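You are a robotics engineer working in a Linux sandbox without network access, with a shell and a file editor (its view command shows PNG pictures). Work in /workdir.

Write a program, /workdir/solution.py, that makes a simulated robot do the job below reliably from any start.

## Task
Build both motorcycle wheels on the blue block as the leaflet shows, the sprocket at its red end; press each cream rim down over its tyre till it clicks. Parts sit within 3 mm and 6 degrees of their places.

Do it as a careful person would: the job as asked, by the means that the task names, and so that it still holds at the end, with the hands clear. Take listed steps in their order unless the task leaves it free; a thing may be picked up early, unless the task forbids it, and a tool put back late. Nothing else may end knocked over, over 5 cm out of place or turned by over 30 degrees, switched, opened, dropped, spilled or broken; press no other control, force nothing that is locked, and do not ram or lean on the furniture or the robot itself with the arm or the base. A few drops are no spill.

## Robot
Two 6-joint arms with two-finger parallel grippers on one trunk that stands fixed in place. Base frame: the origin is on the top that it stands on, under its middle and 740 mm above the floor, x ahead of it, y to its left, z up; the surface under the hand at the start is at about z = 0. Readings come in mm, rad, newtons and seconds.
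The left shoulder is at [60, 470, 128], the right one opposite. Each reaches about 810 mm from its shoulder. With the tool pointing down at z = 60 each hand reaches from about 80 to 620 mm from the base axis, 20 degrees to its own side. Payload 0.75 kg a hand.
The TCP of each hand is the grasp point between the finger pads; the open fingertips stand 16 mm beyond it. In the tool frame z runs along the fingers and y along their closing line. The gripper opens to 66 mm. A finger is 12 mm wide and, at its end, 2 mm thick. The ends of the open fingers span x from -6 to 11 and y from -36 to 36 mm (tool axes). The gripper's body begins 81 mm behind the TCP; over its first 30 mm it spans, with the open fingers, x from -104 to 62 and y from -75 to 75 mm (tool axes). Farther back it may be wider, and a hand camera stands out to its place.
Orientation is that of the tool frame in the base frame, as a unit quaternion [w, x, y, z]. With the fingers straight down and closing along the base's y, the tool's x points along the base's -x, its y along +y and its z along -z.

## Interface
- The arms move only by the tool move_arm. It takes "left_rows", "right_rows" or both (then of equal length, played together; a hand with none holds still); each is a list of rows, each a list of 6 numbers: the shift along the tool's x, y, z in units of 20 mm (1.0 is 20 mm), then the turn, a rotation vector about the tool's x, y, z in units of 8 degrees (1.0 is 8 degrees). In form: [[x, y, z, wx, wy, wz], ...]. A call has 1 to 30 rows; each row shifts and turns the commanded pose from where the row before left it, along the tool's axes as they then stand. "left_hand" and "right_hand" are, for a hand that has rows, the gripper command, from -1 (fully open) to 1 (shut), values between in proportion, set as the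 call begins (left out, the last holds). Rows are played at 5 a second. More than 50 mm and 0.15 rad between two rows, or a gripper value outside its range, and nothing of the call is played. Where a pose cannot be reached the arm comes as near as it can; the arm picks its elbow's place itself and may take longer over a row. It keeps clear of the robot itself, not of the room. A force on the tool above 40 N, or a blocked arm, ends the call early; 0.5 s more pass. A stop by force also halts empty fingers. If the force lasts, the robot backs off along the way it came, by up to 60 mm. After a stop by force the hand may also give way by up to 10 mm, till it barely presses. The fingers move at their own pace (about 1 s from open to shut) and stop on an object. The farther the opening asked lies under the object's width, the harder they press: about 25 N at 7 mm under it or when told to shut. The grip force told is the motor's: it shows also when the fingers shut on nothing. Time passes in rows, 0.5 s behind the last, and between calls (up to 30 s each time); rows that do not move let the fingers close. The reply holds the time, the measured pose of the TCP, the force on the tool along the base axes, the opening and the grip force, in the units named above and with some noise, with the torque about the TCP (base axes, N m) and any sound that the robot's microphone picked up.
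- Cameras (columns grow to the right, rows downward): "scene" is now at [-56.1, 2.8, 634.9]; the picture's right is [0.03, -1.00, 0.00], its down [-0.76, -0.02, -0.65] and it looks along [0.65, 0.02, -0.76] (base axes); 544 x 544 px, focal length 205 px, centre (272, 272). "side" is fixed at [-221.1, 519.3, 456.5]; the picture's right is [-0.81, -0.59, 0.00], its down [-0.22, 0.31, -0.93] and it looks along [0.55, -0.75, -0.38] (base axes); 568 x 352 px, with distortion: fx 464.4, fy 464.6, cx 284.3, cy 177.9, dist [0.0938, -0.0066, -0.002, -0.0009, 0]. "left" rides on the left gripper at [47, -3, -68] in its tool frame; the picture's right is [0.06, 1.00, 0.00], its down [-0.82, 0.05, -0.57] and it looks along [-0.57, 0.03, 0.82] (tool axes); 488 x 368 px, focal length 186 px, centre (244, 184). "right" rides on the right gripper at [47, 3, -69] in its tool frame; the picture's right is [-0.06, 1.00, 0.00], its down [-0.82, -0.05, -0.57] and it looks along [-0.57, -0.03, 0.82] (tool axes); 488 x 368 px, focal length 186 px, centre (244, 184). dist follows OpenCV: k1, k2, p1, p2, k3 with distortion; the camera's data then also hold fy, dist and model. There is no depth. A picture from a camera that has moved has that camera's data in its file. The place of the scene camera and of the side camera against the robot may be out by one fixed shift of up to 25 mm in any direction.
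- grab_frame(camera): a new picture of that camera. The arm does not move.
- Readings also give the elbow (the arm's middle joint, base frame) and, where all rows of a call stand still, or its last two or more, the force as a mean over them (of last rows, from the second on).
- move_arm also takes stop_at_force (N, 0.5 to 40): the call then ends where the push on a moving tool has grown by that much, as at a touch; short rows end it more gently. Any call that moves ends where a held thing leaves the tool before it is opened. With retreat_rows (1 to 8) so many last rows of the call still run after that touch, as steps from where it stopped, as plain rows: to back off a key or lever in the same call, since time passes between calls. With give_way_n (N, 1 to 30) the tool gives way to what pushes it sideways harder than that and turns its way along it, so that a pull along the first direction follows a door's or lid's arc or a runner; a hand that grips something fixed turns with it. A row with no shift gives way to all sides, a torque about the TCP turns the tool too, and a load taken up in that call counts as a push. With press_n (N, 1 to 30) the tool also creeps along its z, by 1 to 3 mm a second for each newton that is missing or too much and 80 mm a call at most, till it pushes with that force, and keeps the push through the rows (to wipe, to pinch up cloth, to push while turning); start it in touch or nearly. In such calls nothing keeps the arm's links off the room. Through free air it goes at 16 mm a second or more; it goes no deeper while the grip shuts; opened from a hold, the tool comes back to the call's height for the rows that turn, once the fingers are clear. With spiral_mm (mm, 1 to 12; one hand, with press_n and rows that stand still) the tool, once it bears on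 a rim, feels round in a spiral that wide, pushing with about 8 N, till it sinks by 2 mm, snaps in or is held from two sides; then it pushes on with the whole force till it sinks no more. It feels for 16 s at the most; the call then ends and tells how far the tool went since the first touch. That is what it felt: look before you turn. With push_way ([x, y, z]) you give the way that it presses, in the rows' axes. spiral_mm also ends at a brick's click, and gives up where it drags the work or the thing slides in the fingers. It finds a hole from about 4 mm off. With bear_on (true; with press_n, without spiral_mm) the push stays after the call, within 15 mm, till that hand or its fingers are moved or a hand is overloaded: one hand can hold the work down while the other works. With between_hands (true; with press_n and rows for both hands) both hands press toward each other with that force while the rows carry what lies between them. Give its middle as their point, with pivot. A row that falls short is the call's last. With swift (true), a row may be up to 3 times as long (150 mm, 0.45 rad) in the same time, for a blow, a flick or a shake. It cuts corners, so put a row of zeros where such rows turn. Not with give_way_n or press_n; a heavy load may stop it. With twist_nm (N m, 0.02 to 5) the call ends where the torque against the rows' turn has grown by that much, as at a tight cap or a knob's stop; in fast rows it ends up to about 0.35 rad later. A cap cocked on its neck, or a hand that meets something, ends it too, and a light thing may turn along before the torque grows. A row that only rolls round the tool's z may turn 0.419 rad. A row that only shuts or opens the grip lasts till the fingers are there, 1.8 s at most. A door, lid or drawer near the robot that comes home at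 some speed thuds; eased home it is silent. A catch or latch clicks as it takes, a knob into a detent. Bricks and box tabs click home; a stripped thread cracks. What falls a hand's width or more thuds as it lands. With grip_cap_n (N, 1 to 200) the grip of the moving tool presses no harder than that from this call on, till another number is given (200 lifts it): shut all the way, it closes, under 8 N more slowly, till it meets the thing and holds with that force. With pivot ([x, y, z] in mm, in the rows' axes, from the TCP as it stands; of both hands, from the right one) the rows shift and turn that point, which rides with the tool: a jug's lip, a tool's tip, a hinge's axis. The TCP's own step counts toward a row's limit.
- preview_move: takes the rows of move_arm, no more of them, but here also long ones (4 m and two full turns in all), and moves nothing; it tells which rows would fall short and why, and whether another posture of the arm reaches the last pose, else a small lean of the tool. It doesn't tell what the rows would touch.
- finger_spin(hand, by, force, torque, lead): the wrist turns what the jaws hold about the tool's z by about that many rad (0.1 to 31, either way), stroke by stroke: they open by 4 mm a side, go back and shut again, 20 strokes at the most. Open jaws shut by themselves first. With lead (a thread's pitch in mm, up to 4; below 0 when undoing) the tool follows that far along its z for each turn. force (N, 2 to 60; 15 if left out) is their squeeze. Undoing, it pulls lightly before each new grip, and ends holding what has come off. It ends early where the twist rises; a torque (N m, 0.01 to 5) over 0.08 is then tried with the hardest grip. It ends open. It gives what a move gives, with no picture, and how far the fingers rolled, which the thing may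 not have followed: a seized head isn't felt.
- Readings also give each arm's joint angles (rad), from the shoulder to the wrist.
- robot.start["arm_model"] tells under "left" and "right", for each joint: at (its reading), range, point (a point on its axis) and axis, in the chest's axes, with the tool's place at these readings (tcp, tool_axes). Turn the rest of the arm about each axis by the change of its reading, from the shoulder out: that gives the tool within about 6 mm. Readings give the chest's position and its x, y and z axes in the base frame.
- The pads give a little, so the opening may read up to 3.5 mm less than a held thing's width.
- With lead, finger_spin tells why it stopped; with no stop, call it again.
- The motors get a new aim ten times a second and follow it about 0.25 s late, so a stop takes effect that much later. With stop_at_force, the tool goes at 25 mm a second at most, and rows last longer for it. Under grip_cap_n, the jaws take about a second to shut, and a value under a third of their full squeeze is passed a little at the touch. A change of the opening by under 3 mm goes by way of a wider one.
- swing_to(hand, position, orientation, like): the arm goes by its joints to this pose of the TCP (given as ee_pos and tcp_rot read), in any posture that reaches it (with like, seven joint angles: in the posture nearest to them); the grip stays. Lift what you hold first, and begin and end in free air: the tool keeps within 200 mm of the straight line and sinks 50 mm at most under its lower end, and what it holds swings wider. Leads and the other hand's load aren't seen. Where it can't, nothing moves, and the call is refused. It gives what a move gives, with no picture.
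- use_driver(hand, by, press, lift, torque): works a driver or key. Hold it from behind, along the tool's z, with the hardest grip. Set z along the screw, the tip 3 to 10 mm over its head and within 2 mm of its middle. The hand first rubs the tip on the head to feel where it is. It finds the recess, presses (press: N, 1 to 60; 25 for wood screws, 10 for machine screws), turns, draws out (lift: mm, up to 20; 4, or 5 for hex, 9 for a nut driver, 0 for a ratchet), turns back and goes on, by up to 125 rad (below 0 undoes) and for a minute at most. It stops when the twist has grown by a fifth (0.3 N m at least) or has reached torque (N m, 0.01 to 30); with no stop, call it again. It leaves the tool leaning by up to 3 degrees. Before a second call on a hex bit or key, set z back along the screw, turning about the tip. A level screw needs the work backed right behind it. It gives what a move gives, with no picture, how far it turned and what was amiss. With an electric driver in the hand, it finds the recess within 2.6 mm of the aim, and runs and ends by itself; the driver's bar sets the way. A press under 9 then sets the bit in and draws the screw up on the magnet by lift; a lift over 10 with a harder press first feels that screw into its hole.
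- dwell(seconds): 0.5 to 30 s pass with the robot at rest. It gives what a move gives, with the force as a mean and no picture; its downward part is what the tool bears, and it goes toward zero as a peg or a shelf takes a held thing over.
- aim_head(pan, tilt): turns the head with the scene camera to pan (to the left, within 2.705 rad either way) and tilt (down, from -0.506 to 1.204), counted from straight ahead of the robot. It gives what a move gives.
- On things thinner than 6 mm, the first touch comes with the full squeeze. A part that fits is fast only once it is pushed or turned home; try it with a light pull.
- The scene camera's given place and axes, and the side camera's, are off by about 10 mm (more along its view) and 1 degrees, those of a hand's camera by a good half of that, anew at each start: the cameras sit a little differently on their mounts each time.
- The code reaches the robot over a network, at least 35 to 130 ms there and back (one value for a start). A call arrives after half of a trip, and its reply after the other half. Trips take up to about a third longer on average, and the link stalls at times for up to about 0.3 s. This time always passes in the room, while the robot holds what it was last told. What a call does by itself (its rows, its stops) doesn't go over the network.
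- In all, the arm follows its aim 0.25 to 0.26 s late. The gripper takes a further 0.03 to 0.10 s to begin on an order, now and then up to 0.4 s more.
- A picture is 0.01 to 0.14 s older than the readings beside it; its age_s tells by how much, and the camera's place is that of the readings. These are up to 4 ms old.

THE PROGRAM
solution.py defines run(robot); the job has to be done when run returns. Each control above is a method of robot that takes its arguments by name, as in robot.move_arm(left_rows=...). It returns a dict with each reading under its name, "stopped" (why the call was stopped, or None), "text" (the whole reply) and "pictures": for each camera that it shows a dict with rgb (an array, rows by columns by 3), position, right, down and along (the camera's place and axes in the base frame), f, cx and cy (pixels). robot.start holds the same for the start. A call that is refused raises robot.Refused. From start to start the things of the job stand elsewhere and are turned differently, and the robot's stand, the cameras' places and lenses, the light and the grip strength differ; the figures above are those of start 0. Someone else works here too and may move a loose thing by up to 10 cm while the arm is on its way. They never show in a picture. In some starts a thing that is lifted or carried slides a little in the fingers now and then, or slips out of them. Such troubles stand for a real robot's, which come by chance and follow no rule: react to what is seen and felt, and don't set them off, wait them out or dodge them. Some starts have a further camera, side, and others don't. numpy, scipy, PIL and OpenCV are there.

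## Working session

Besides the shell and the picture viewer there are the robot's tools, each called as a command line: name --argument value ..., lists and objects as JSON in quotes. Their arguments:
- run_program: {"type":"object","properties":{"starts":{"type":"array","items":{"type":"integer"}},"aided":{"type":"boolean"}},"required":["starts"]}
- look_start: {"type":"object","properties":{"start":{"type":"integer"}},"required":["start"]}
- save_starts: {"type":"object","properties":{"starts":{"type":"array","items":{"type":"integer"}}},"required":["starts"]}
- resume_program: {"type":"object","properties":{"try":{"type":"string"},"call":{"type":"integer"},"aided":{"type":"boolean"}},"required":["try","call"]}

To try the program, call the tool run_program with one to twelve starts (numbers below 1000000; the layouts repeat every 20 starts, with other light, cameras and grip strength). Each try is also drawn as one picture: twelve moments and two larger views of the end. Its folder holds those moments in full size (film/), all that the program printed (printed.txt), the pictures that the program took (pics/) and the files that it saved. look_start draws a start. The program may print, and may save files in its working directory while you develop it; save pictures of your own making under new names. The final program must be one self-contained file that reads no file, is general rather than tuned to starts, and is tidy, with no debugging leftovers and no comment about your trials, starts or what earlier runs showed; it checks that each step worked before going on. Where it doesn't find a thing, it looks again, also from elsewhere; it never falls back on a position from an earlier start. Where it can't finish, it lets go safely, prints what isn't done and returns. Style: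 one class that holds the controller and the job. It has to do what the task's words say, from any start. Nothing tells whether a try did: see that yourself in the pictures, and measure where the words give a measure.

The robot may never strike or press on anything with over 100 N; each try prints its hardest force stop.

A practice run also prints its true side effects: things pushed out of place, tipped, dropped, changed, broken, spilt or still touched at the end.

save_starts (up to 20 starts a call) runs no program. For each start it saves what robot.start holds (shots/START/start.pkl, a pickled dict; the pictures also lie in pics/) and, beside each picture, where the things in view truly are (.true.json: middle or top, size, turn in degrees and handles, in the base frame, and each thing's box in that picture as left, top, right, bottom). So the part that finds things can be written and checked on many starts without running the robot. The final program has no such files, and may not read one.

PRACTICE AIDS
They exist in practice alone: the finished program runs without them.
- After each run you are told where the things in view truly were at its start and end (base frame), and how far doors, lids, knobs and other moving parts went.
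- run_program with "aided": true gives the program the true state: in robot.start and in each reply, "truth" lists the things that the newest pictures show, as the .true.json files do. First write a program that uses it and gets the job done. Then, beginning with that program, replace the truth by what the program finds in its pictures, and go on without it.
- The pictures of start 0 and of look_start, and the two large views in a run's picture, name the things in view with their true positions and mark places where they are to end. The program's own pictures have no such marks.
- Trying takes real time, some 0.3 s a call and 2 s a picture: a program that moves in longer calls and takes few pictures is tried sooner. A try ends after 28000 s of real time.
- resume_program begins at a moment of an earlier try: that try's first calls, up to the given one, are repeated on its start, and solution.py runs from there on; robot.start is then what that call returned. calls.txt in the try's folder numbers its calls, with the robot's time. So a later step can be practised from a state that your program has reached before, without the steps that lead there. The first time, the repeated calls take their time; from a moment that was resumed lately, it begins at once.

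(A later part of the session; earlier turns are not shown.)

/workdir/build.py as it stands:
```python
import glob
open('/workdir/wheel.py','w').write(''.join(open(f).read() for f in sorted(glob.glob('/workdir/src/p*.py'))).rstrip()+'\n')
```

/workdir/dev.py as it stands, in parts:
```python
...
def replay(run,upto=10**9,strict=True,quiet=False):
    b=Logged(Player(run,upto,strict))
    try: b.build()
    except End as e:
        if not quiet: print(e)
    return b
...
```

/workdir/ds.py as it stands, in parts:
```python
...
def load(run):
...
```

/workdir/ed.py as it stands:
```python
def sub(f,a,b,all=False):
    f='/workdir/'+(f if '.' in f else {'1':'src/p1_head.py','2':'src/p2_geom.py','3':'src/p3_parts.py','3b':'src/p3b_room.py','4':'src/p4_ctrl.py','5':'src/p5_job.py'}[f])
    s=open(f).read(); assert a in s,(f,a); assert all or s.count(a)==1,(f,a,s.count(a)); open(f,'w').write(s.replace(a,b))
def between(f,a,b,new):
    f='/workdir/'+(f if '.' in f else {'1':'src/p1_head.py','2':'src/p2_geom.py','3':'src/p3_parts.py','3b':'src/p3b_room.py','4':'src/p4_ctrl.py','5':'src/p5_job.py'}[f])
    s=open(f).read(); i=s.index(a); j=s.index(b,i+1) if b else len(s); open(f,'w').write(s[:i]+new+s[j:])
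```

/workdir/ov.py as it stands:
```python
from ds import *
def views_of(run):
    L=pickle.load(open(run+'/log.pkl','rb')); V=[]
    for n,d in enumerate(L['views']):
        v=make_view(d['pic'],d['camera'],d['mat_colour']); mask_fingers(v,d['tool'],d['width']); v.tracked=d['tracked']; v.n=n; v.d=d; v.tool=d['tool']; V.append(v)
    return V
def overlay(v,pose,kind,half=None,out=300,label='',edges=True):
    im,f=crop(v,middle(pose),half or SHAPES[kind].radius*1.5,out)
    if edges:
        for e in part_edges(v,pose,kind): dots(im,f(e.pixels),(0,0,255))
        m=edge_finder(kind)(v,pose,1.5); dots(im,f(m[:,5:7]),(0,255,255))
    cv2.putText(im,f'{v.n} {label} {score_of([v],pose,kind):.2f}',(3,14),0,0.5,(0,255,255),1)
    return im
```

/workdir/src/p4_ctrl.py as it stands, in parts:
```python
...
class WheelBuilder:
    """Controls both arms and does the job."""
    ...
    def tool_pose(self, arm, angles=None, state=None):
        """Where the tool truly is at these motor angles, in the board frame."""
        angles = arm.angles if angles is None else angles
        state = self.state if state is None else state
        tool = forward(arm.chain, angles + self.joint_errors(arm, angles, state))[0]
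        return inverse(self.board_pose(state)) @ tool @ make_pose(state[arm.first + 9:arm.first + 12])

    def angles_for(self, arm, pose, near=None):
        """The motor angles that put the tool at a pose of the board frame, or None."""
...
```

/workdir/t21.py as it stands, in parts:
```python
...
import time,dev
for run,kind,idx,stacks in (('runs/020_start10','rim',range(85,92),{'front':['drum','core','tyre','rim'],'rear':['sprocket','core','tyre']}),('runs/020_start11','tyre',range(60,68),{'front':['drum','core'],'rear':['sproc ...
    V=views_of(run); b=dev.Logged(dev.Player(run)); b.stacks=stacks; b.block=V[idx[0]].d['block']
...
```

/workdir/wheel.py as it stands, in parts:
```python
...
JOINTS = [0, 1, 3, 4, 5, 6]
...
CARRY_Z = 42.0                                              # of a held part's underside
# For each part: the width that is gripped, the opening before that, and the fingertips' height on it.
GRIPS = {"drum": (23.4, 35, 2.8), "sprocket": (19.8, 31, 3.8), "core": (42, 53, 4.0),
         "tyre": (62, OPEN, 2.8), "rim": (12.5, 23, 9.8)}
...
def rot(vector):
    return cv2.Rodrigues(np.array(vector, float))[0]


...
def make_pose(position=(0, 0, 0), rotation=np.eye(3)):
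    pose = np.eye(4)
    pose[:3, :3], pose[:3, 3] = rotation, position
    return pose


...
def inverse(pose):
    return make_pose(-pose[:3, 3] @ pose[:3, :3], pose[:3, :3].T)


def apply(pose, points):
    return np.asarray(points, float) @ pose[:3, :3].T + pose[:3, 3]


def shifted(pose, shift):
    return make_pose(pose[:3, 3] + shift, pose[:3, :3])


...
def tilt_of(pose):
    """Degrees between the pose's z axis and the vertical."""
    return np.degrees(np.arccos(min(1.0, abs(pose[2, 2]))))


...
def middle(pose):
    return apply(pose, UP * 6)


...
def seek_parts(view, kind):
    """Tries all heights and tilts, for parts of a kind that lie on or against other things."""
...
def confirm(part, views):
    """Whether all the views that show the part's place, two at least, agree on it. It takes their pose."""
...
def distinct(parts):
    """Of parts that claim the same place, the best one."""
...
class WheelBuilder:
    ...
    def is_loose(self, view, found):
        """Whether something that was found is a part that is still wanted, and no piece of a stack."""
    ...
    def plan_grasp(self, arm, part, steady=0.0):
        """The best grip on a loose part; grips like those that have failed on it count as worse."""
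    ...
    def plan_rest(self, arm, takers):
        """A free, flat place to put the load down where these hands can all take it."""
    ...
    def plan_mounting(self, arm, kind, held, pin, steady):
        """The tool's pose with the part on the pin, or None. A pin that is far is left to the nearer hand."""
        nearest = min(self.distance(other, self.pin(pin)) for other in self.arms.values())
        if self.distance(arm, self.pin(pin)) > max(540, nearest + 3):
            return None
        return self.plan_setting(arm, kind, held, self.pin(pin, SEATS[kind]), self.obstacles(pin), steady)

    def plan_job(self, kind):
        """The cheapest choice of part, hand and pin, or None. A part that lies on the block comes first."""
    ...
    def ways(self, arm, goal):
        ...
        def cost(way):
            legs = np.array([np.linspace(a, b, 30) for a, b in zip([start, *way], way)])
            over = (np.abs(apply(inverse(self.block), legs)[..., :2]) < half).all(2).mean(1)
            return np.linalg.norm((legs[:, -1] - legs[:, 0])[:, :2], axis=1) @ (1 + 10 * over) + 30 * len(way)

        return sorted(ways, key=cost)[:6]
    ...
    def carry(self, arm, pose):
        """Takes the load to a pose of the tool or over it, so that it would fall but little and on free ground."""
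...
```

```bash
cd /workdir && cat > t22.py <<'EOF'
from ov import *
import time,dev
def sim(b):
    def follow(arm,path):
        if path is None: return False
        arm.angles=arm.command=path[-1]; print('    ->',(b.tool_pose(arm)@arm.held)[:3,3].round(),len(path)); return True
    b.follow=follow; b.holds=lambda arm:True
for run,kind,idx,stacks in (('runs/020_start10','rim',range(85,88),{'front':['drum','core','tyre','rim'],'rear':['sprocket','core','tyre']}),('runs/020_start11','tyre',range(60,63),{'front':['drum','core'],'rear':['sprocket','core','tyre']})):
    V=views_of(run); b=dev.replay(run,upto=22,strict=False,quiet=True); sim(b)
    print(len(b.parts)); allparts=list(b.parts)
    for k in SEATS:
      for _ in range(1 if k in('drum','sprocket') else 2):
        t=time.time(); plan=b.plan_job(k); 
        if not plan: print('noplan',k); continue
        arm=plan.arm; arm.angles=b.angles_for(arm,shifted(plan.grasp.pose,UP*12)); arm.load=k; arm.held=inverse(plan.grasp.pose)@plan.part.pose; b.parts.remove(plan.part)
        s=b.plan_mounting(arm,k,arm.held,plan.pin,0.3); print(k,arm.name,middle(plan.part.pose).round(),plan.pin,bool(s)); t=time.time()
        if s: b.carry(arm,shifted(s.pose,UP*(70-SEATS[k])))
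        else: b.carry(arm,b.plan_rest(arm,b.arms.values()).pose)
        print('   %.1fs'%(time.time()-t)); b.stacks[plan.pin].append(k)
    b.stacks=stacks; b.block=V[idx[0]].d['block']
    views=[V[i] for i in idx]; b.parts=[p for p in distinct([g for g in seek_parts(views[0],kind) if confirm(g,views)]) if b.is_loose(views[0],p)]
    for arm in b.arms.values():
        g=b.plan_grasp(arm,b.parts[0]); print(arm.name,g and (g.cost,tilt_of(g.pose),g.pose[:3,2],g.pose[:3,0]))
    plan=b.plan_job(kind); print(plan and (plan.cost,plan.arm.name,plan.pin))
EOF
python3 t22.py
```

```text
8
drum left [-72.  38.  24.] front True
    -> [-72.  39.  70.] 2
    -> [30. 44. 70.] 4
   0.0s
sprocket left [-72. -30.  24.] rear True
    -> [-72. -30.  70.] 2
    -> [ 30. -44.  70.] 7
   0.0s
core left [-124.   89.   17.] front True
    -> [-124.   89.   42.] 1
    -> [-41.  44.  42.] 5
    -> [-41.  44.  70.] 1
    -> [30. 44. 70.] 4
   0.1s
core left [-100.  192.   17.] rear True
    -> [-100.  191.   42.] 1
    -> [-41. -44.  42.] 13
    -> [-41. -44.  70.] 1
    -> [ 30. -44.  70.] 4
   0.1s
tyre right [ -16. -246.   11.] front False
    -> [ -16. -245.   42.] 1
    -> [-190.  -90.   42.] 13
   3.0s
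tyre right [ 106. -198.   20.] rear False
    -> [ 105. -197.   42.] 1
    -> [-210. -100.   42.] 25
   1.9s
rim left [ 51. 257.   6.] front True
    -> [ 51. 257.  42.] 2
    -> [ 30. 123.  42.] 6
    -> [ 30. 123.  70.] 1
    -> [30. 44. 70.] 5
   0.1s
rim left [-126. -165.   17.] rear True
    -> [-126. -165.   42.] 1
    -> [-41. -44.  42.] 9
    -> [-41. -44.  70.] 1
    -> [ 30. -44.  70.] 4
   0.1s
left (np.float64(0.023069202104026548), np.float64(33.00514076767939), array([-0.32, -0.44, -0.84]), array([-0.39,  0.87, -0.3 ]))
right None
(np.float64(-28.240679403138405), 'left', 'rear')
8
drum right [-72.  38.  24.] front True
    -> [-72.  38.  70.] 2
    -> [30. 44. 70.] 6
   0.0s
sprocket right [-72. -30.  24.] rear True
    -> [-72. -30.  70.] 2
    -> [ 30. -44.  70.] 5
   0.0s
core right [-159. -104.    5.] rear True
    -> [-159. -104.   42.] 2
    -> [-41. -44.  42.] 7
    -> [-41. -44.  70.] 1
    -> [ 30. -44.  70.] 4
   0.1s
core left [-78. 244.  11.] front False
    -> [-78. 242.  42.] 2
    -> [-110.   60.   42.] 15
   0.8s
tyre right [-122. -204.   17.] rear True
    -> [-120. -202.   42.] 2
    -> [-48. -44.  42.] 16
    -> [-48. -44.  70.] 1
    -> [ 30. -44.  70.] 4
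   0.1s
tyre right [ 105. -147.   21.] front True
    -> [ 104. -147.   42.] 1
    -> [ -48. -130.   42.] 11
    -> [-48.  44.  42.] 10
    -> [-48.  44.  70.] 1
    -> [30. 44. 70.] 4
   0.3s
rim right [   6. -250.    6.] rear True
    -> [   6. -250.   70.] 2
    -> [ 30. -44.  70.] 11
   0.1s
rim left [ -2. 209.  17.] front False
    -> [ -2. 209.  42.] 1
    -> [-110.   70.   42.] 8
   0.6s
left (np.float64(2.3719993736075464), np.float64(15.588137233410842), array([ 0.09, -0.25, -0.96]), array([-0.51,  0.82, -0.26]))
right (np.float64(0.35818057944138315), np.float64(5.062074900165793), array([-0.02, -0.09, -1.  ]), array([-0.29, -0.95,  0.09]))
(np.float64(-28.667442037304827), 'right', 'front')
```

```bash
cd /workdir && python3 - <<'EOF'
from ed import *
sub('5','''            return np.linalg.norm((legs[:, -1] - legs[:, 0])[:, :2], axis=1) @ (1 + 10 * over) + 30 * len(way)
''','''            high = np.array(way)[:, 2] > CARRY_Z
            return np.linalg.norm((legs[:, -1] - legs[:, 0])[:, :2], axis=1) @ (1 + high + 10 * over) + 30 * len(way)
''')
EOF
python3 build.py; python3 t22.py | head -32; cat solution.py
```

```text
8
drum left [-72.  38.  24.] front True
    -> [-72.  39.  42.] 1
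    -> [-29.  44.  42.] 2
    -> [-29.  44.  70.] 1
    -> [30. 44. 70.] 3
   0.0s
sprocket left [-72. -30.  24.] rear True
    -> [-72. -30.  42.] 1
    -> [-32. -44.  42.] 3
    -> [-32. -44.  70.] 1
    -> [ 30. -44.  70.] 4
   0.0s
core left [-124.   89.   17.] front True
    -> [-124.   89.   42.] 1
    -> [-41.  44.  42.] 5
    -> [-41.  44.  70.] 1
    -> [30. 44. 70.] 4
   0.1s
core left [-100.  192.   17.] rear True
    -> [-100.  191.   42.] 1
    -> [-41. -44.  42.] 13
    -> [-41. -44.  70.] 1
    -> [ 30. -44.  70.] 4
   0.1s
tyre right [ -16. -246.   11.] front False
    -> [ -16. -245.   42.] 1
    -> [-190.  -90.   42.] 13
   3.4s
tyre right [ 106. -198.   20.] rear False
    -> [ 105. -197.   42.] 1
    -> [-210. -100.   42.] 25
import sys; sys.path.insert(0,'/workdir')
from dev import run
```

run_program --starts '[9,10,11,13,14,15,16,17]'

```text
start 9: the program ran to its end; ended at 569 s after 428 calls; force stops 0; side effects: none; picture: runs/021_start9/film.png
truly, at the start (base frame, mm): brake drum middle [253.0, -12.0, 23.0], turned -90.0 degrees; chain sprocket middle [253.0, -80.0, 23.0], turned -90.0 degrees; grey wheel core middle [282.0, 111.0, 20.0], turned 33.0 degrees; treaded tyre middle [423.0, -266.0, 19.0], turned 83.0 degrees; grey wheel core middle [421.0, 198.0, 5.0], turned 1.0 degrees; treaded tyre middle [273.0, -232.0, 22.0], turned 178.0 degrees; cream wheel rim middle [188.0, -186.0, 15.0], turned -134.0 degrees; cream wheel rim middle [198.0, -34.0, 17.0], turned -90.0 degrees; wheel block middle [355.0, -50.0, 34.0], turned -90.0 degrees; wheel project board middle [325.0, -50.0, 12.0], turned -90.0 degrees; wheel leaflet middle [590.0, -41.0, 133.0], turned -96.0 degrees
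truly, at the end (base frame, mm): brake drum middle [355.0, -5.0, 34.0], turned -90.0 degrees; chain sprocket middle [356.0, -93.0, 34.0], turned -90.0 degrees; grey wheel core middle [355.0, -6.0, 43.0], turned 34.0 degrees; treaded tyre middle [355.0, -6.0, 46.0], turned 83.0 degrees; grey wheel core middle [355.0, -94.0, 43.0], turned 2.0 degrees; treaded tyre middle [355.0, -94.0, 46.0], turned 178.0 degrees; cream wheel rim middle [355.0, -6.0, 55.0], turned -135.0 degrees; cream wheel rim middle [355.0, -94.0, 55.0], turned -89.0 degrees; red tape gun middle [369.0, -606.0, 29.0], turned 10.0 degrees; wheel block middle [355.0, -50.0, 34.0], turned -90.0 degrees; wheel project board middle [325.0, -50.0, 12.0], turned -90.0 degrees; address label middle [360.0, -790.0, 75.0], turned -90.0 degrees
truly, parts that move: brown carton left top flap turns from 90 (shut) to 0 (open) degrees: 0 at the start, 0 to 0 on the way, 0 at the end
Both wheels are built and have clicked.

start 10: the program ran to its end; ended at 785 s after 544 calls; force stops 0; side effects: none; picture: runs/021_start10/film.png
truly, at the start (base frame, mm): brake drum middle [253.0, 88.0, 23.0], turned -90.0 degrees; chain sprocket middle [253.0, 20.0, 23.0], turned -90.0 degrees; grey wheel core middle [201.0, 139.0, 16.0], turned -77.0 degrees; treaded tyre middle [431.0, -148.0, 21.0], turned 76.0 degrees; grey wheel core middle [225.0, 241.0, 16.0], turned 7.0 degrees; treaded tyre middle [309.0, -196.0, 12.0], turned 166.0 degrees; cream wheel rim middle [376.0, 306.0, 6.0], turned 135.0 degrees; cream wheel rim middle [199.0, -115.0, 17.0], turned 57.0 degrees; red tape gun middle [369.0, -506.0, 29.0], turned 10.0 degrees; address label middle [360.0, -690.0, 75.0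], turned -90.0 degrees; label feeder middle [386.0, -690.0, 38.0], turned -90.0 degrees; brown carton left top flap middle [215.0, -695.0, 9.0], turned to 0.0 degrees (shut 90.0, open 0.0); brown carton front top flap middle [219.0, -730.0, 2.0], turned to 0.0 degrees (shut 90.0, open 0.0); brown carton left wall middle [125.0, -695.0, 9.0], turned to 2.0 degrees (shut 90.0, open 0.0); wheel block middle [355.0, 50.0, 34.0], turned -90.0 degrees
truly, at the end (base frame, mm): brake drum middle [355.0, 93.0, 34.0], turned -118.0 degrees; chain sprocket middle [356.0, 5.0, 34.0], turned -91.0 degrees; grey wheel core middle [355.0, 94.0, 43.0], turned -81.0 degrees; treaded tyre middle [355.0, 6.0, 46.0], turned -32.0 degrees; grey wheel core middle [355.0, 6.0, 43.0], turned -2.0 degrees; treaded tyre middle [355.0, 94.0, 46.0], turned 116.0 degrees; cream wheel rim middle [355.0, 94.0, 55.0], turned 134.0 degrees; cream wheel rim middle [355.0, 6.0, 55.0], turned 56.0 degrees; red tape gun middle [369.0, -506.0, 29.0], turned 10.0 degrees; address label middle [360.0, -690.0, 75.0], turned -90.0 degrees; label feeder middle [386.0, -690.0, 38.0], turned -90.0 degrees; brown carton left top flap middle [215.0, -695.0, 9.0], turned to 0.0 degrees (shut 90.0, open 0.0); brown carton left wall middle [125.0, -695.0, 9.0], turned to 2.0 degrees (shut 90.0, open 0.0); brown carton front top flap middle [219.0, -730.0, 2.0], turned to 0.0 degrees (shut 90.0, open 0.0); brown carton middle [125.0, -730.0, 2.0], turned -90.0 degrees; wheel block middle [355.0, 50.0, 34.0], turned -90.0 degrees
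truly, parts that move: brown carton left top flap turns from 90 (shut) to 0 (open) degrees: 0 at the start, 0 to 0 on the way, 0 at the end; brown carton front top flap turns from 90 (shut) to 0 (open) degrees: 0 at the start, 0 to 0 on the way, 0 at the end; brown carton left wall turns from 90 (shut) to 0 (open) degrees: 2 at the start, 2 to 2 on the way, 2 at the end
Both wheels are built and have clicked.

start 11: the program ran to its end; ended at 678 s after 491 calls; force stops 0; side effects: none; picture: runs/021_start11/film.png
truly, at the start (base frame, mm): brake drum middle [253.0, -12.0, 23.0], turned -90.0 degrees; chain sprocket middle [253.0, -80.0, 23.0], turned -90.0 degrees; grey wheel core middle [166.0, -154.0, 5.0], turned -123.0 degrees; treaded tyre middle [430.0, -197.0, 22.0], turned 14.0 degrees; grey wheel core middle [247.0, 193.0, 11.0], turned 35.0 degrees; treaded tyre middle [203.0, -254.0, 16.0], turned -111.0 degrees; cream wheel rim middle [323.0, 158.0, 17.0], turned -67.0 degrees; cream wheel rim middle [331.0, -299.0, 6.0], turned -45.0 degrees; wheel block middle [355.0, -50.0, 34.0], turned -90.0 degrees; wheel project board middle [325.0, -50.0, 12.0], turned -90.0 degrees; wheel leaflet middle [601.0, -33.0, 133.0], turned -88.0 degrees
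truly, at the end (base frame, mm): brake drum middle [356.0, -5.0, 34.0], turned -91.0 degrees; chain sprocket middle [355.0, -93.0, 34.0], turned -89.0 degrees; grey wheel core middle [356.0, -94.0, 43.0], turned -124.0 degrees; treaded tyre middle [355.0, -6.0, 46.0], turned 25.0 degrees; grey wheel core middle [355.0, -5.0, 43.0], turned 39.0 degrees; treaded tyre middle [355.0, -94.0, 46.0], turned -110.0 degrees; cream wheel rim middle [355.0, -5.0, 55.0], turned -67.0 degrees; cream wheel rim middle [356.0, -94.0, 55.0], turned -46.0 degrees; red tape gun middle [369.0, -606.0, 29.0], turned 10.0 degrees; wheel project board middle [325.0, -50.0, 12.0], turned -90.0 degrees; wheel block middle [355.0, -50.0, 34.0], turned -90.0 degrees; address label middle [360.0, -790.0, 75.0], turned -90.0 degrees
Both wheels are built and have clicked.

start 13: the program ran to its end; ended at 538 s after 418 calls; force stops 0; side effects: none; picture: runs/021_start13/film.png
truly, at the start (base frame, mm): brake drum middle [153.0, -12.0, 23.0], turned -90.0 degrees; chain sprocket middle [153.0, -80.0, 23.0], turned -90.0 degrees; grey wheel core middle [226.0, -192.0, 22.0], turned 173.0 degrees; treaded tyre middle [117.0, -251.0, 17.0], turned 113.0 degrees; grey wheel core middle [224.0, 212.0, 5.0], turned 65.0 degrees; treaded tyre middle [285.0, -317.0, 6.0], turned 15.0 degrees; cream wheel rim middle [189.0, 89.0, 17.0], turned 142.0 degrees; cream wheel rim middle [122.0, -152.0, 21.0], turned 4.0 degrees; wheel block middle [255.0, -50.0, 34.0], turned -90.0 degrees; wheel project board middle [225.0, -50.0, 12.0], turned -90.0 degrees; wheel leaflet middle [506.0, 22.0, 133.0], turned -89.0 degrees
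truly, at the end (base frame, mm): brake drum middle [255.0, -5.0, 34.0], turned -100.0 degrees; chain sprocket middle [255.0, -93.0, 34.0], turned -91.0 degrees; grey wheel core middle [255.0, -94.0, 43.0], turned -175.0 degrees; treaded tyre middle [256.0, -6.0, 46.0], turned 113.0 degrees; grey wheel core middle [255.0, -5.0, 43.0], turned 65.0 degrees; treaded tyre middle [255.0, -94.0, 46.0], turned 14.0 degrees; cream wheel rim middle [255.0, -94.0, 55.0], turned 22.0 degrees; cream wheel rim middle [255.0, -5.0, 55.0], turned -7.0 degrees; red tape gun middle [269.0, -606.0, 29.0], turned 10.0 degrees; wheel block middle [255.0, -50.0, 34.0], turned -90.0 degrees; wheel project board middle [225.0, -50.0, 12.0], turned -90.0 degrees; address label middle [260.0, -790.0, 75.0], turned -90.0 degrees; label feeder middle [286.0, -790.0, 38.0], turned -90.0 degrees
Both wheels are built and have clicked.

start 14: the program ran to its end; ended at 591 s after 433 calls; force stops 0; side effects: none; picture: runs/021_start14/film.png
truly, at the start (base frame, mm): brake drum middle [153.0, -12.0, 23.0], turned -90.0 degrees; chain sprocket middle [153.0, -80.0, 23.0], turned -90.0 degrees; grey wheel core middle [176.0, 154.0, 16.0], turned -177.0 degrees; treaded tyre middle [283.0, -199.0, 21.0], turned 89.0 degrees; grey wheel core middle [285.0, 199.0, 5.0], turned -86.0 degrees; treaded tyre middle [87.0, -248.0, 15.0], turned -55.0 degrees; cream wheel rim middle [195.0, -195.0, 24.0], turned 46.0 degrees; cream wheel rim middle [268.0, -313.0, 6.0], turned 172.0 degrees; wheel leaflet middle [489.0, -105.0, 133.0], turned -84.0 degrees; wheel block middle [255.0, -50.0, 34.0], turned -90.0 degrees; wheel project board middle [225.0, -50.0, 12.0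], turned -90.0 degrees
truly, at the end (base frame, mm): brake drum middle [255.0, -6.0, 34.0], turned -99.0 degrees; chain sprocket middle [255.0, -94.0, 34.0], turned -90.0 degrees; grey wheel core middle [255.0, -6.0, 43.0], turned -166.0 degrees; treaded tyre middle [256.0, -6.0, 46.0], turned 158.0 degrees; grey wheel core middle [255.0, -94.0, 43.0], turned -84.0 degrees; treaded tyre middle [255.0, -94.0, 46.0], turned -51.0 degrees; cream wheel rim middle [255.0, -94.0, 55.0], turned 47.0 degrees; cream wheel rim middle [255.0, -6.0, 55.0], turned 172.0 degrees; red tape gun middle [269.0, -606.0, 29.0], turned 10.0 degrees; wheel leaflet middle [489.0, -105.0, 133.0], turned -84.0 degrees; wheel block middle [255.0, -50.0, 34.0], turned -90.0 degrees; address label middle [260.0, -790.0, 75.0], turned -90.0 degrees; wheel project board middle [225.0, -50.0, 12.0], turned -90.0 degrees; label feeder middle [286.0, -790.0, 38.0], turned -90.0 degrees
Both wheels are built and have clicked.

start 15: the program ran to its end; ended at 577 s after 433 calls; force stops 0; side effects: none; picture: runs/021_start15/film.png
truly, at the start (base frame, mm): brake drum middle [203.0, 88.0, 23.0], turned -90.0 degrees; chain sprocket middle [203.0, 20.0, 23.0], turned -90.0 degrees; grey wheel core middle [392.0, 174.0, 16.0], turned 175.0 degrees; treaded tyre middle [320.0, -219.0, 6.0], turned -9.0 degrees; grey wheel core middle [212.0, 231.0, 16.0], turned -35.0 degrees; treaded tyre middle [317.0, -110.0, 22.0], turned -133.0 degrees; cream wheel rim middle [122.0, -128.0, 10.0], turned 135.0 degrees; cream wheel rim middle [94.0, -46.0, 6.0], turned 91.0 degrees; wheel block middle [305.0, 50.0, 34.0], turned -90.0 degrees; wheel project board middle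 [275.0, 50.0, 12.0], turned -90.0 degrees; wheel leaflet middle [545.0, 13.0, 133.0], turned -93.0 degrees
truly, at the end (base frame, mm): brake drum middle [305.0, 93.0, 34.0], turned -90.0 degrees; chain sprocket middle [305.0, 5.0, 34.0], turned -90.0 degrees; grey wheel core middle [305.0, 94.0, 43.0], turned 175.0 degrees; treaded tyre middle [306.0, 94.0, 46.0], turned 9.0 degrees; grey wheel core middle [305.0, 6.0, 43.0], turned -34.0 degrees; treaded tyre middle [305.0, 5.0, 46.0], turned -102.0 degrees; cream wheel rim middle [305.0, 6.0, 55.0], turned 136.0 degrees; cream wheel rim middle [305.0, 94.0, 55.0], turned 91.0 degrees; red tape gun middle [319.0, -506.0, 29.0], turned 10.0 degrees; address label middle [310.0, -690.0, 75.0], turned -90.0 degrees; label feeder middle [336.0, -690.0, 38.0], turned -90.0 degrees; brown carton left top flap middle [165.0, -695.0, 9.0], turned to 0.0 degrees (shut 90.0, open 0.0); brown carton front top flap middle [169.0, -730.0, 2.0], turned to 0.0 degrees (shut 90.0, open 0.0); brown carton left wall middle [75.0, -695.0, 9.0], turned to 2.0 degrees (shut 90.0, open 0.0); wheel block middle [305.0, 50.0, 34.0], turned -90.0 degrees; wheel project board middle [275.0, 50.0, 12.0], turned -90.0 degrees
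truly, parts that move: brown carton left top flap turns from 90 (shut) to 0 (open) degrees: 0 at the start, 0 to 0 on the way, 0 at the end; brown carton left wall turns from 90 (shut) to 0 (open) degrees: 2 at the start, 2 to 2 on the way, 2 at the end; brown carton left bottom flap turns from 90 (shut) to 0 (open) degrees: 0 at the start, 0 to 0 on the way, 0 at the end; brown carton front top flap turns from 90 (shut) to 0 (open) degrees: 0 at the start, 0 to 0 on the way, 0 at the end
Both wheels are built and have clicked.

start 16: the program ran to its end; ended at 928 s after 624 calls; force stops 0; side effects: none; picture: runs/021_start16/film.png
truly, at the start (base frame, mm): brake drum middle [153.0, -12.0, 23.0], turned -90.0 degrees; chain sprocket middle [153.0, -80.0, 23.0], turned -90.0 degrees; grey wheel core middle [322.0, 159.0, 16.0], turned 49.0 degrees; treaded tyre middle [220.0, -199.0, 21.0], turned -151.0 degrees; grey wheel core middle [213.0, 116.0, 23.0], turned -90.0 degrees; treaded tyre middle [195.0, -298.0, 11.0], turned -71.0 degrees; cream wheel rim middle [222.0, 191.0, 10.0], turned 89.0 degrees; cream wheel rim middle [83.0, 135.0, 13.0], turned 113.0 degrees; wheel block middle [255.0, -50.0, 34.0], turned -90.0 degrees; wheel project board middle [225.0, -50.0, 12.0], turned -90.0 degrees; wheel leaflet middle [505.0, 5.0, 133.0], turned -89.0 degrees
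truly, at the end (base frame, mm): brake drum middle [255.0, -5.0, 34.0], turned 56.0 degrees; chain sprocket middle [256.0, -93.0, 34.0], turned -90.0 degrees; grey wheel core middle [255.0, -94.0, 43.0], turned 50.0 degrees; treaded tyre middle [255.0, -5.0, 46.0], turned -151.0 degrees; grey wheel core middle [255.0, -5.0, 43.0], turned -92.0 degrees; treaded tyre middle [255.0, -94.0, 46.0], turned -92.0 degrees; cream wheel rim middle [255.0, -5.0, 55.0], turned 90.0 degrees; cream wheel rim middle [255.0, -94.0, 55.0], turned 112.0 degrees; red tape gun middle [269.0, -606.0, 29.0], turned 10.0 degrees; wheel block middle [255.0, -50.0, 34.0], turned -90.0 degrees; address label middle [260.0, -790.0, 75.0], turned -90.0 degrees; wheel project board middle [225.0, -50.0, 12.0], turned -90.0 degrees; label feeder middle [286.0, -790.0, 38.0], turned -90.0 degrees
Both wheels are built and have clicked.

start 17: the program ran to its end; ended at 689 s after 494 calls; force stops 0; side effects: none; picture: runs/021_start17/film.png
truly, at the start (base frame, mm): brake drum middle [253.0, -12.0, 23.0], turned -90.0 degrees; chain sprocket middle [253.0, -80.0, 23.0], turned -90.0 degrees; grey wheel core middle [201.0, 141.0, 16.0], turned 76.0 degrees; treaded tyre middle [411.0, -311.0, 6.0], turned 178.0 degrees; grey wheel core middle [357.0, 149.0, 16.0], turned 177.0 degrees; treaded tyre middle [220.0, -282.0, 14.0], turned -14.0 degrees; cream wheel rim middle [439.0, 87.0, 17.0], turned -24.0 degrees; cream wheel rim middle [350.0, 81.0, 17.0], turned -109.0 degrees; wheel block middle [355.0, -50.0, 34.0], turned -90.0 degrees; wheel project board middle [325.0, -50.0, 12.0], turned -90.0 degrees; wheel leaflet middle [597.0, -96.0, 133.0],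 turned -89.0 degrees
truly, at the end (base frame, mm): brake drum middle [355.0, -5.0, 34.0], turned -90.0 degrees; chain sprocket middle [355.0, -93.0, 34.0], turned -90.0 degrees; grey wheel core middle [355.0, -94.0, 43.0], turned 76.0 degrees; treaded tyre middle [355.0, -6.0, 46.0], turned 157.0 degrees; grey wheel core middle [355.0, -6.0, 43.0], turned 164.0 degrees; treaded tyre middle [355.0, -94.0, 46.0], turned -15.0 degrees; cream wheel rim middle [355.0, -6.0, 55.0], turned -25.0 degrees; cream wheel rim middle [355.0, -94.0, 55.0], turned -109.0 degrees; red tape gun middle [369.0, -606.0, 29.0], turned 10.0 degrees; wheel block middle [355.0, -50.0, 34.0], turned -90.0 degrees; wheel project board middle [325.0, -50.0, 12.0], turned -90.0 degrees; address label middle [360.0, -790.0, 75.0], turned -90.0 degrees
truly, parts that move: brown carton left top flap turns from 90 (shut) to 0 (open) degrees: 0 at the start, 0 to 0 on the way, 0 at the end
Both wheels are built and have clicked.
```

```bash
cd /workdir && cp -r src src_v3 && cp wheel.py good_v3.py && cat > tr.sh <<'EOF'
#!/bin/bash
# compact trace: only the notable lines
for d in "$@"; do echo "== $d"; grep -E "\*\*|!! [^N]|False|None|search |put_down [lr]|click_rim|find_block" $d/trace.txt | grep -v "\-> recover\|'snap'" | cut -c1-130; done
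EOF
./tr.sh runs/021*
```

```text
== runs/021_start10
  90.9 c47   v11  -> mount False
  90.9 c47   v11    put_down left
  90.9 c47   v11    -> put_down False
  90.9 c47   v11    put_down left
  90.9 c47   v11    -> put_down False
  90.9 c47   v11    put_down left
  90.9 c47   v11    -> put_down False
 153.4 c77   v13  plan_job None co(-124,89,17) co(-100,192,17) ri(51,257,6) sp(-72,-30,24) ty(-16,-246,11) ty(106,-198,20) ri(-126
 153.4 c77   v13  search drum
 158.0 c79   v14  -> search True
 422.2 c284  v46  -> mount False
 422.2 c284  v46    put_down right
 556.6 c378  v59  -> mount False
 556.6 c378  v59    put_down right
 617.6 c414  v65    view pick tracked False [-0.  0.  0.]
 663.1 c452  v68    is_seated False [ 0.12 -0.06 -0.09] 4.79 1.0
== runs/021_start11
 243.5 c168  v31  -> mount False
 243.5 c168  v31    put_down left
 331.2 c236  v39    push_home False
 474.9 c344  v56    is_seated False [-0.18 -0.32  0.01] 5.44 0.85
 489.7 c352  v59    sight_part False [   6.04 -249.62   -0.2 ] tilt 0.28 4
 489.7 c352  v59  -> pick False
 585.9 c425  v72  -> mount False
 585.9 c425  v72    put_down left
== runs/021_start13
 223.9 c161  v28  -> pick False
== runs/021_start14
 266.6 c190  v31  -> mount False
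 266.6 c190  v31    put_down left
== runs/021_start15
 366.4 c277  v46  -> mount False
 366.4 c277  v46    put_down right
== runs/021_start16
  74.6 c37   v10  -> mount False
  74.6 c37   v10    put_down right
 142.7 c77   v17  -> mount False
 142.7 c77   v17    put_down right
 378.4 c260  v44  -> mount False
 378.4 c260  v44    put_down left
 383.6 c262  v44      !! stopped in row 9 (left hand): the held thing left the tool; the commanded pose is now the measured one {'
 383.6 c262  v44      carry False [[99, 208, 46], [-40, 123, 45]]
 383.6 c262  v44    -> put_down False
 484.7 c338  v56    settle n=12 False miss [-1.76 -0.99 -2.89] z 10.33
 484.7 c338  v56  -> pick False
 698.1 c494  v79    !! None {'the right forearm leant on something, up to 8 N': ''}
 703.4 c496  v80    !! None {'the right forearm leant on something, up to 7 N': ''}
 709.2 c498  v80    !! None {'the right forearm leant on something, up to 7 N': ''}
 710.2 c499  v80    !! None {'the right forearm leant on something, up to 9 N': ''}
 715.4 c501  v81    !! None {'the right forearm leant on something, up to 11 N': ''}
 721.4 c503  v81    !! None {'the right forearm leant on something, up to 8 N': ''}
 722.4 c504  v81    !! None {'the right forearm leant on something, up to 9 N': ''}
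 722.4 c505  v82  -> pick False
 725.0 c506  v82    !! None {'the right forearm leant on something, up to 11 N': ''}
 747.5 c515  v84    !! None {'the right forearm leant on something, up to 11 N': ''}
 748.5 c516  v84    !! None {'the right forearm leant on something, up to 11 N': ''}
 754.0 c518  v85    !! None {'the right forearm leant on something, up to 10 N': ''}
 760.2 c522  v86  -> pick False
 774.1 c527  v87    !! None {'the right forearm leant on something, up to 5 N': ''}
 775.1 c528  v87    !! None {'the right forearm leant on something, up to 9 N': ''}
 780.7 c530  v88    !! None {'the right forearm leant on something, up to 10 N': ''}
 787.5 c533  v88    !! None {'the right forearm leant on something, up to 10 N': ''}
 793.0 c535  v89    !! None {'the right forearm leant on something, up to 11 N': ''}
 798.8 c537  v89    !! None {'the right forearm leant on something, up to 6 N': ''}
 799.8 c538  v89    !! None {'the right forearm leant on something, up to 11 N': ''}
 799.8 c539  v90  -> pick False
 802.4 c540  v90    !! None {'the right forearm leant on something, up to 12 N': ''}
 830.3 c554  v94    view sight_part tracked False [-0.  0. -0.]
 838.6 c562  v95    view pick tracked False [-0.  0.  0.]
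 840.8 c563  v95  -> mount False
 840.8 c563  v95    put_down left
== runs/021_start17
 251.2 c175  v31  -> mount False
 251.2 c175  v31    put_down left
 471.2 c336  v58  -> mount False
 471.2 c336  v58    put_down left
 584.7 c417  v71  -> mount False
 584.7 c417  v71    put_down left
== runs/021_start9
 250.5 c181  v31  -> mount False
 250.5 c181  v31    put_down left
```

```bash
cd /workdir && sed -n 1,32p runs/021_start10/trace.txt | cut -c1-200; sed -n 1,30p runs/021_start16/trace.txt | cut -c1-200;  sed -n '/c48[0-9] /,/c563 /p' runs/021_start16/trace.txt | grep -v leant | cut -c1-200 | head -40
```

```text
  29.4 c14   v1   view get_ready tracked True [-8.81  4.91  2.1 ]
  49.2 c22   v4   view get_ready tracked True [0.13 3.12 7.58]
  49.2 c22   v6   plan_job ('left', 'drum', 'front', 2.1) co(-124,89,17) co(-100,192,17) ri(51,257,6) sp(-72,-30,24) dr(-72,38,24) ty(-16,-246,11) ty(106,-198,20) ri(-126,-165,17)
  49.2 c22   v6   pick left drum[-72.02  38.06  24.18] tilt 3
  68.3 c28   v8     sight_part True [-72.17  38.27  17.89] tilt 0.78 5
  76.3 c35   v8     settle n=6 True miss [-0.27  0.38 -0.04] z 31.92
  78.4 c38   v9     sight_part True [-72.21  38.26  17.83] tilt 0.59 5
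  79.7 c39   v9     settle n=1 True miss [0.13 0.04 0.32] z 20.31
  84.4 c42   v10  -> pick True
  84.4 c42   v10  mount left front
  90.9 c46   v10    carry True [[-74, 41, 41], [-28, 44, 43], [-29, 43, 71], [30, 45, 71]]
  90.9 c47   v11    check_load sc 0.82 blk 1 held [0.39 0.13 0.31] [-1.32 -0.92] w 21.9 block [0.13 0.18] -0.02
  90.9 c47   v11  -> mount False
  90.9 c47   v11  recover left
  90.9 c47   v11    put_down left
  90.9 c47   v11    -> put_down False
  90.9 c47   v11    put_down left
  90.9 c47   v11    -> put_down False
  90.9 c47   v11    put_down left
  90.9 c47   v11    -> put_down False
 142.3 c70   v11    lower n=23 29.75 miss [ -0.13   0.42 -29.75] z 29.75
 153.4 c77   v13  -> recover False
 153.4 c77   v13  plan_job None co(-124,89,17) co(-100,192,17) ri(51,257,6) sp(-72,-30,24) ty(-16,-246,11) ty(106,-198,20) ri(-126,-165,17) dr(31,43,32)
 153.4 c77   v13  search drum
 158.0 c79   v14    plan_job ('left', 'drum', 'front', -17.4) co(-124,89,17) co(-100,192,17) ri(51,257,6) sp(-72,-30,24) ty(-16,-246,11) ty(106,-198,20) ri(-126,-165,17) dr(31,44,34)
 158.0 c79   v14  -> search True
 158.0 c79   v14  pick left drum[30.55 43.83 33.93] tilt 2
 167.6 c84   v16    sight_part True [30.11 44.18 29.31] tilt 1.27 4
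 172.6 c88   v16    settle n=3 True miss [-0.05 -0.25 -0.34] z 43.65
 174.7 c91   v17    sight_part True [30.21 44.18 29.25] tilt 0.84 5
 180.1 c96   v17    settle n=5 True miss [-0.57  0.29 -0.61] z 32.66
 184.7 c99   v18  -> pick True
  29.0 c14   v1   view get_ready tracked True [  1.36 -13.24   6.55]
  49.0 c22   v4   view get_ready tracked True [-3.61 -0.46  2.76]
  49.0 c22   v6   plan_job ('right', 'drum', 'front', 1.9) ty(-5,-149,21) ri(-142,186,13) ri(-3,242,9) co(-12,167,24) co(98,210,15) sp(-72,-30,24) dr(-72,38,24) ty(-30,-249,10)
  49.0 c22   v6   pick right drum[-72.12  38.17  24.1 ] tilt 1
  63.2 c27   v8     sight_part True [-72.    38.28  17.97] tilt 0.51 5
  67.0 c30   v8     settle n=2 True miss [-0.03 -0.6   0.17] z 31.8
  69.0 c33   v9     sight_part True [-71.99  38.12  18.11] tilt 0.94 5
  70.1 c34   v9     settle n=1 True miss [ 0.3   0.59 -0.08] z 21.0
  74.6 c37   v10  -> pick True
  74.6 c37   v10  mount right front
  74.6 c37   v10  -> mount False
  74.6 c37   v10  recover right
  74.6 c37   v10    put_down right
  90.3 c40   v10      carry True [[-72, 36, 41], [-120, -197, 47]]
  90.3 c41   v11      check_load sc 0.93 blk 1 held [-0.52  0.09  0.94] [0.2  0.04] w 21.1 block [ 0.14 -0.16] 0.0
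  99.1 c49   v11      lower n=7 1.1 miss [ 0.06 -0.66 -1.1 ] z 11.1
 107.0 c54   v12    -> put_down True
 107.0 c54   v12  -> recover False
 107.0 c54   v12  plan_job ('right', 'drum', 'front', 1.6) ty(-5,-149,21) ri(-142,186,13) ri(-3,242,9) co(-12,167,24) co(98,210,15) sp(-72,-30,24) ty(-30,-249,10) dr(-121,-199,18)
 107.0 c54   v12  pick right drum[-120.61 -198.87   18.38] tilt 2
 121.8 c61   v14    sight_part True [-120.57 -199.45   10.92] tilt 0.72 3
 125.6 c64   v14    settle n=2 True miss [ 0.23 -0.28  0.57] z 24.35
 127.6 c67   v15    sight_part True [-120.59 -199.38   10.88] tilt 0.64 4
 129.7 c69   v15    settle n=2 True miss [-0.15  0.2   0.64] z 13.04
 134.2 c72   v16  -> pick True
 134.2 c72   v16  mount right front
 142.7 c76   v16    carry True [[-120, -200, 45], [-31, 41, 36], [-30, 43, 69], [30, 44, 70]]
 142.7 c77   v17    check_load sc 0.88 blk 1 held [-0.62  0.21  2.78] [ 8.13 -4.89] w 21.7 block [ 0.17 -0.15] 0.01
 142.7 c77   v17  -> mount False
 142.7 c77   v17  recover right
 668.6 c480  v78    !! None {'heard': 'snap'}
 671.6 c483  v78    lower n=5 0.57 miss [-0.38  0.15 -0.57] z 48.77
 671.6 c483  v78    push_home True
 671.6 c483  v78    thread True
 671.6 c483  v78    press left
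 672.6 c484  v78    -> press True
 679.9 c489  v79    is_seated True [-0.18  0.58 -0.05] 0.16 1.0
 679.9 c489  v79  -> mount True
 679.9 c489  v79  plan_job ('right', 'rim', 'rear', 3.6) ri(-142,186,13)
 679.9 c489  v79  pick right rim[-141.99  185.55   13.18] tilt 21
 722.4 c505  v82  -> pick False
 722.4 c505  v82  recover right
 725.0 c507  v83  -> recover False
 725.0 c507  v83  plan_job ('right', 'rim', 'rear', 8.0) ri(-142,186,13)
 725.0 c507  v83  pick right rim[-142.29  185.59   12.61] tilt 21
 760.2 c522  v86  -> pick False
 760.2 c522  v86  recover right
 763.3 c524  v87  -> recover False
 763.3 c524  v87  plan_job ('right', 'rim', 'rear', 13.1) ri(-142,185,13)
 763.3 c524  v87  pick right rim[-142.34  185.48   12.74] tilt 21
 799.8 c539  v90  -> pick False
 799.8 c539  v90  recover right
 802.4 c541  v91  -> recover False
 802.4 c541  v91  plan_job ('left', 'rim', 'rear', 16.8) ri(-142,186,13)
 802.4 c541  v91  pick left rim[-142.33  185.52   12.7 ] tilt 21
 825.3 c549  v93    sight_part True [-140.16  185.48    7.22] tilt 21.02 5
 828.3 c551  v93    settle n=1 True miss [ 0.25 -0.57  0.19] z 24.2
 830.3 c554  v94    view sight_part tracked False [-0.  0. -0.]
 830.3 c554  v94    sight_part True [-141.01  185.74    8.09] tilt 21.12 1
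 836.4 c560  v94    settle n=6 True miss [ 0.    0.65 -0.36] z 17.59
 838.6 c562  v95    view pick tracked False [-0.  0.  0.]
 840.8 c563  v95  -> pick True
```

View /workdir/runs/021_start16/film.png

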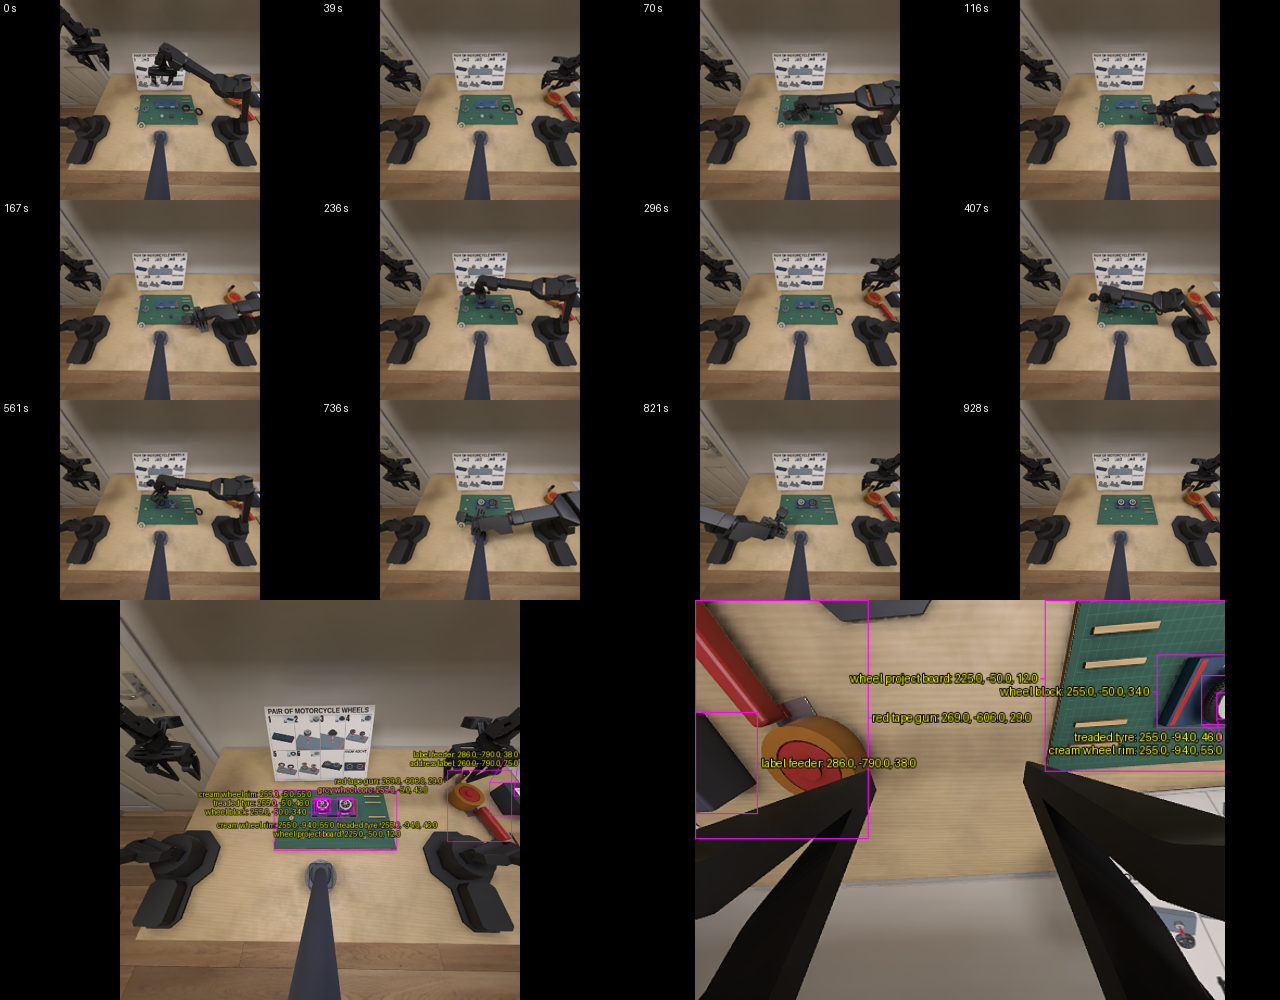

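```bash
cd /workdir && cat > t23.py <<'EOF'
from ov import *
import dev
st,calls=pickle.load(open('runs/021_start16/calls.pkl','rb')); b=WheelBuilder(Record(start=st)); arm=b.arms['right']
print(arm.chain.points, arm.chain.tool[:3,3])
def links(chain,angles):
    link,pts=np.eye(4),[]
    for axis,point,angle in zip(chain.axes,chain.points,angles-chain.zero):
        pts.append(apply(link,point)); t=rot(axis*angle); link=link@make_pose(point-t@point,t)
    return np.array(pts),link@chain.tool
for i,(n,k,r) in enumerate(calls):
    if n=='move_arm' and 'right_rows' in k and 490<i<545:
        a=np.array(r['right_joint angles'])[JOINTS]; P,T=links(arm.chain,a)
        seg=np.linspace(P[2],P[4],40); d=np.linalg.norm((apply(inverse(make_pose([25,0,0],rot([0,-0.17,0]))),seg))[:,:2],axis=1)
        if i%2==0: print(i,'leant' in r['text'],'elbow',P[2].round(),'wrist',P[4].round(),'tcp',T[:3,3].round(),'d',d.min().round(),seg[d.argmin()].round())
print([r['text'] for n,k,r in calls if 'leant' in r['text']][0][-300:])
for run in sorted(glob.glob('runs/021*')):
    L=pickle.load(open(run+'/log.pkl','rb')); P=L['plays']
    print(run,[(round(float(p['tip'][2]-q['tip'][2]),1)) for q,p in zip(P,P[1:]) if p['by']=='set_opening' and p['rest']==7])
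EOF
python3 t23.py; for r in runs/021*; do grep -h -A3 "mount [lr]" $r/trace.txt | grep check_load | sed 's/.*held \[\([^]]*\)\].*/\1/' | awk '{printf "%s ", $3}'; echo; done
```

```text
[[  59.9 -469.9   79.8]
 [  59.9 -469.9  127.8]
 [ 161.6 -269.   334.8]
 [ 247.8  -98.7  394.5]
 [ 290.9  -13.5  424.4]
 [ 290.   -15.1  319.7]] [289.3 -16.5 224.7]
492 False elbow [  29. -248.  336.] wrist [-12.  44. 280.] tcp [ 75.  69. 102.] d 18.0 [ -7.   6. 287.]
496 False elbow [  64. -457.  433.] wrist [ 147. -206.  290.] tcp [ 222. -178.  107.] d 267.0 [ 147. -206.  290.]
498 True elbow [  30. -246.  334.] wrist [ -9.  48. 285.] tcp [ 73.  74. 105.] d 22.0 [ -3.   3. 293.]
500 True elbow [  63. -460.  433.] wrist [ 147. -207.  295.] tcp [ 225. -178.  113.] d 268.0 [ 147. -207.  295.]
502 True elbow [  29. -247.  335.] wrist [-11.  46. 283.] tcp [ 75.  71. 104.] d 20.0 [ -5.   0. 291.]
508 False elbow [  64. -458.  433.] wrist [ 147. -208.  289.] tcp [ 223. -180.  107.] d 269.0 [ 147. -208.  289.]
510 False elbow [  48. -297.  380.] wrist [ 27. -12. 287.] tcp [110.  14. 106.] d 52.0 [ 27. -12. 287.]
512 False elbow [  62. -463.  434.] wrist [ 141. -210.  292.] tcp [ 221. -180.  112.] d 267.0 [ 141. -210.  292.]
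514 True elbow [  29. -248.  336.] wrist [-12.  45. 284.] tcp [ 74.  71. 106.] d 19.0 [ -6.  -0. 292.]
518 False elbow [  63. -460.  433.] wrist [ 148. -209.  292.] tcp [ 225. -180.  110.] d 270.0 [ 148. -209.  292.]
520 False elbow [  47. -294.  378.] wrist [ 27. -10. 285.] tcp [109.  16. 105.] d 51.0 [ 27. -10. 285.]
522 False elbow [  47. -308.  387.] wrist [ 24. -12. 343.] tcp [106.  16. 163.] d 59.0 [ 24. -12. 343.]
524 False elbow [  62. -463.  434.] wrist [ 145. -210.  294.] tcp [ 224. -180.  113.] d 269.0 [ 145. -210.  294.]
526 True elbow [  29. -248.  336.] wrist [-12.  45. 284.] tcp [ 74.  72. 106.] d 19.0 [ -5.   0. 292.]
530 False elbow [  64. -458.  433.] wrist [ 148. -208.  290.] tcp [ 224. -181.  107.] d 269.0 [ 148. -208.  290.]
532 True elbow [  30. -246.  334.] wrist [ -9.  48. 286.] tcp [ 73.  75. 106.] d 22.0 [ -3.   3. 293.]
534 True elbow [  62. -463.  434.] wrist [ 146. -210.  296.] tcp [ 224. -179.  115.] d 270.0 [ 146. -210.  296.]
536 True elbow [  29. -248.  336.] wrist [-12.  45. 286.] tcp [ 74.  73. 107.] d 20.0 [ -5.   0. 293.]
542 False elbow [  97. -406.  425.] wrist [ 237. -168.  308.] tcp [ 229. -178.  109.] d 311.0 [ 237. -168.  308.]
ould meet the robot's body; short by 10.0 mm and 0.0 rad)
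right joints allow a turn about the tool's z of: [1.571, -0.524]
the right forearm leant on something, up to 8 N
chest position: [-0.1, 0.1, 127.8]
chest axes: [[1.0, 0.0, 0.0], [0.0, 1.0, 0.0], [0.0, 0.0, 1.0]]
head pan, tilt: [0.003, 1.011]
runs/021_start10 [-1.0, -0.3, 0.3, 0.1, -0.0, -0.4, -0.1, 0.2, -0.3, 0.4, -0.9]
runs/021_start11 [-0.5, -1.8, 0.0, 0.2, -0.1, -0.3, 0.2, 0.6, -0.9, 0.7]
runs/021_start13 [-0.0, 0.0, -0.1, 0.3, -0.3, -0.1, 0.7, 1.3]
runs/021_start14 [0.2, -0.4, 0.3, 0.1, 0.3, -0.3, 0.2, 1.1, 0.5]
runs/021_start15 [-0.5, 1.5, -0.0, 0.2, 0.2, 0.1, 0.2, 0.7, 1.5]
runs/021_start16 [-1.8, 0.1, -0.0, 0.4, -0.4, 0.2, -0.2, -1.3, -1.0, 0.0, 0.1, 0.7]
runs/021_start17 [0.0, -0.2, -0.8, -0.2, -1.2, -0.4, -0.2, -0.3, 0.1, -0.5, -0.1]
runs/021_start9 [0.0, 0.0, -0.8, -0.0, 0.8, -0.3, 0.4, 0.9, 0.1]
0.31 2.71 4.58 3.19 3.07 2.83 3.2 10.35 10.38 
2.68 2.06 3.08 3.78 1.69 2.97 10.35 10.25 
2.69 3.69 3.53 4.57 2.1 2.06 10.59 10.72 
2.17 3.75 3.06 3.45 1.81 2.24 10.43 10.12 
2.76 5.02 3.1 3.09 1.63 2.65 10.02 10.95 
2.78 2.6 4.71 3.67 3.61 1.7 2.74 10.07 10.09 
3. 3.79 4.32 3.22 2.42 2.08 10.09 10.43 
3.14 3.86 3.87 3.79 2.48 2.05 10.09 9.88 
```

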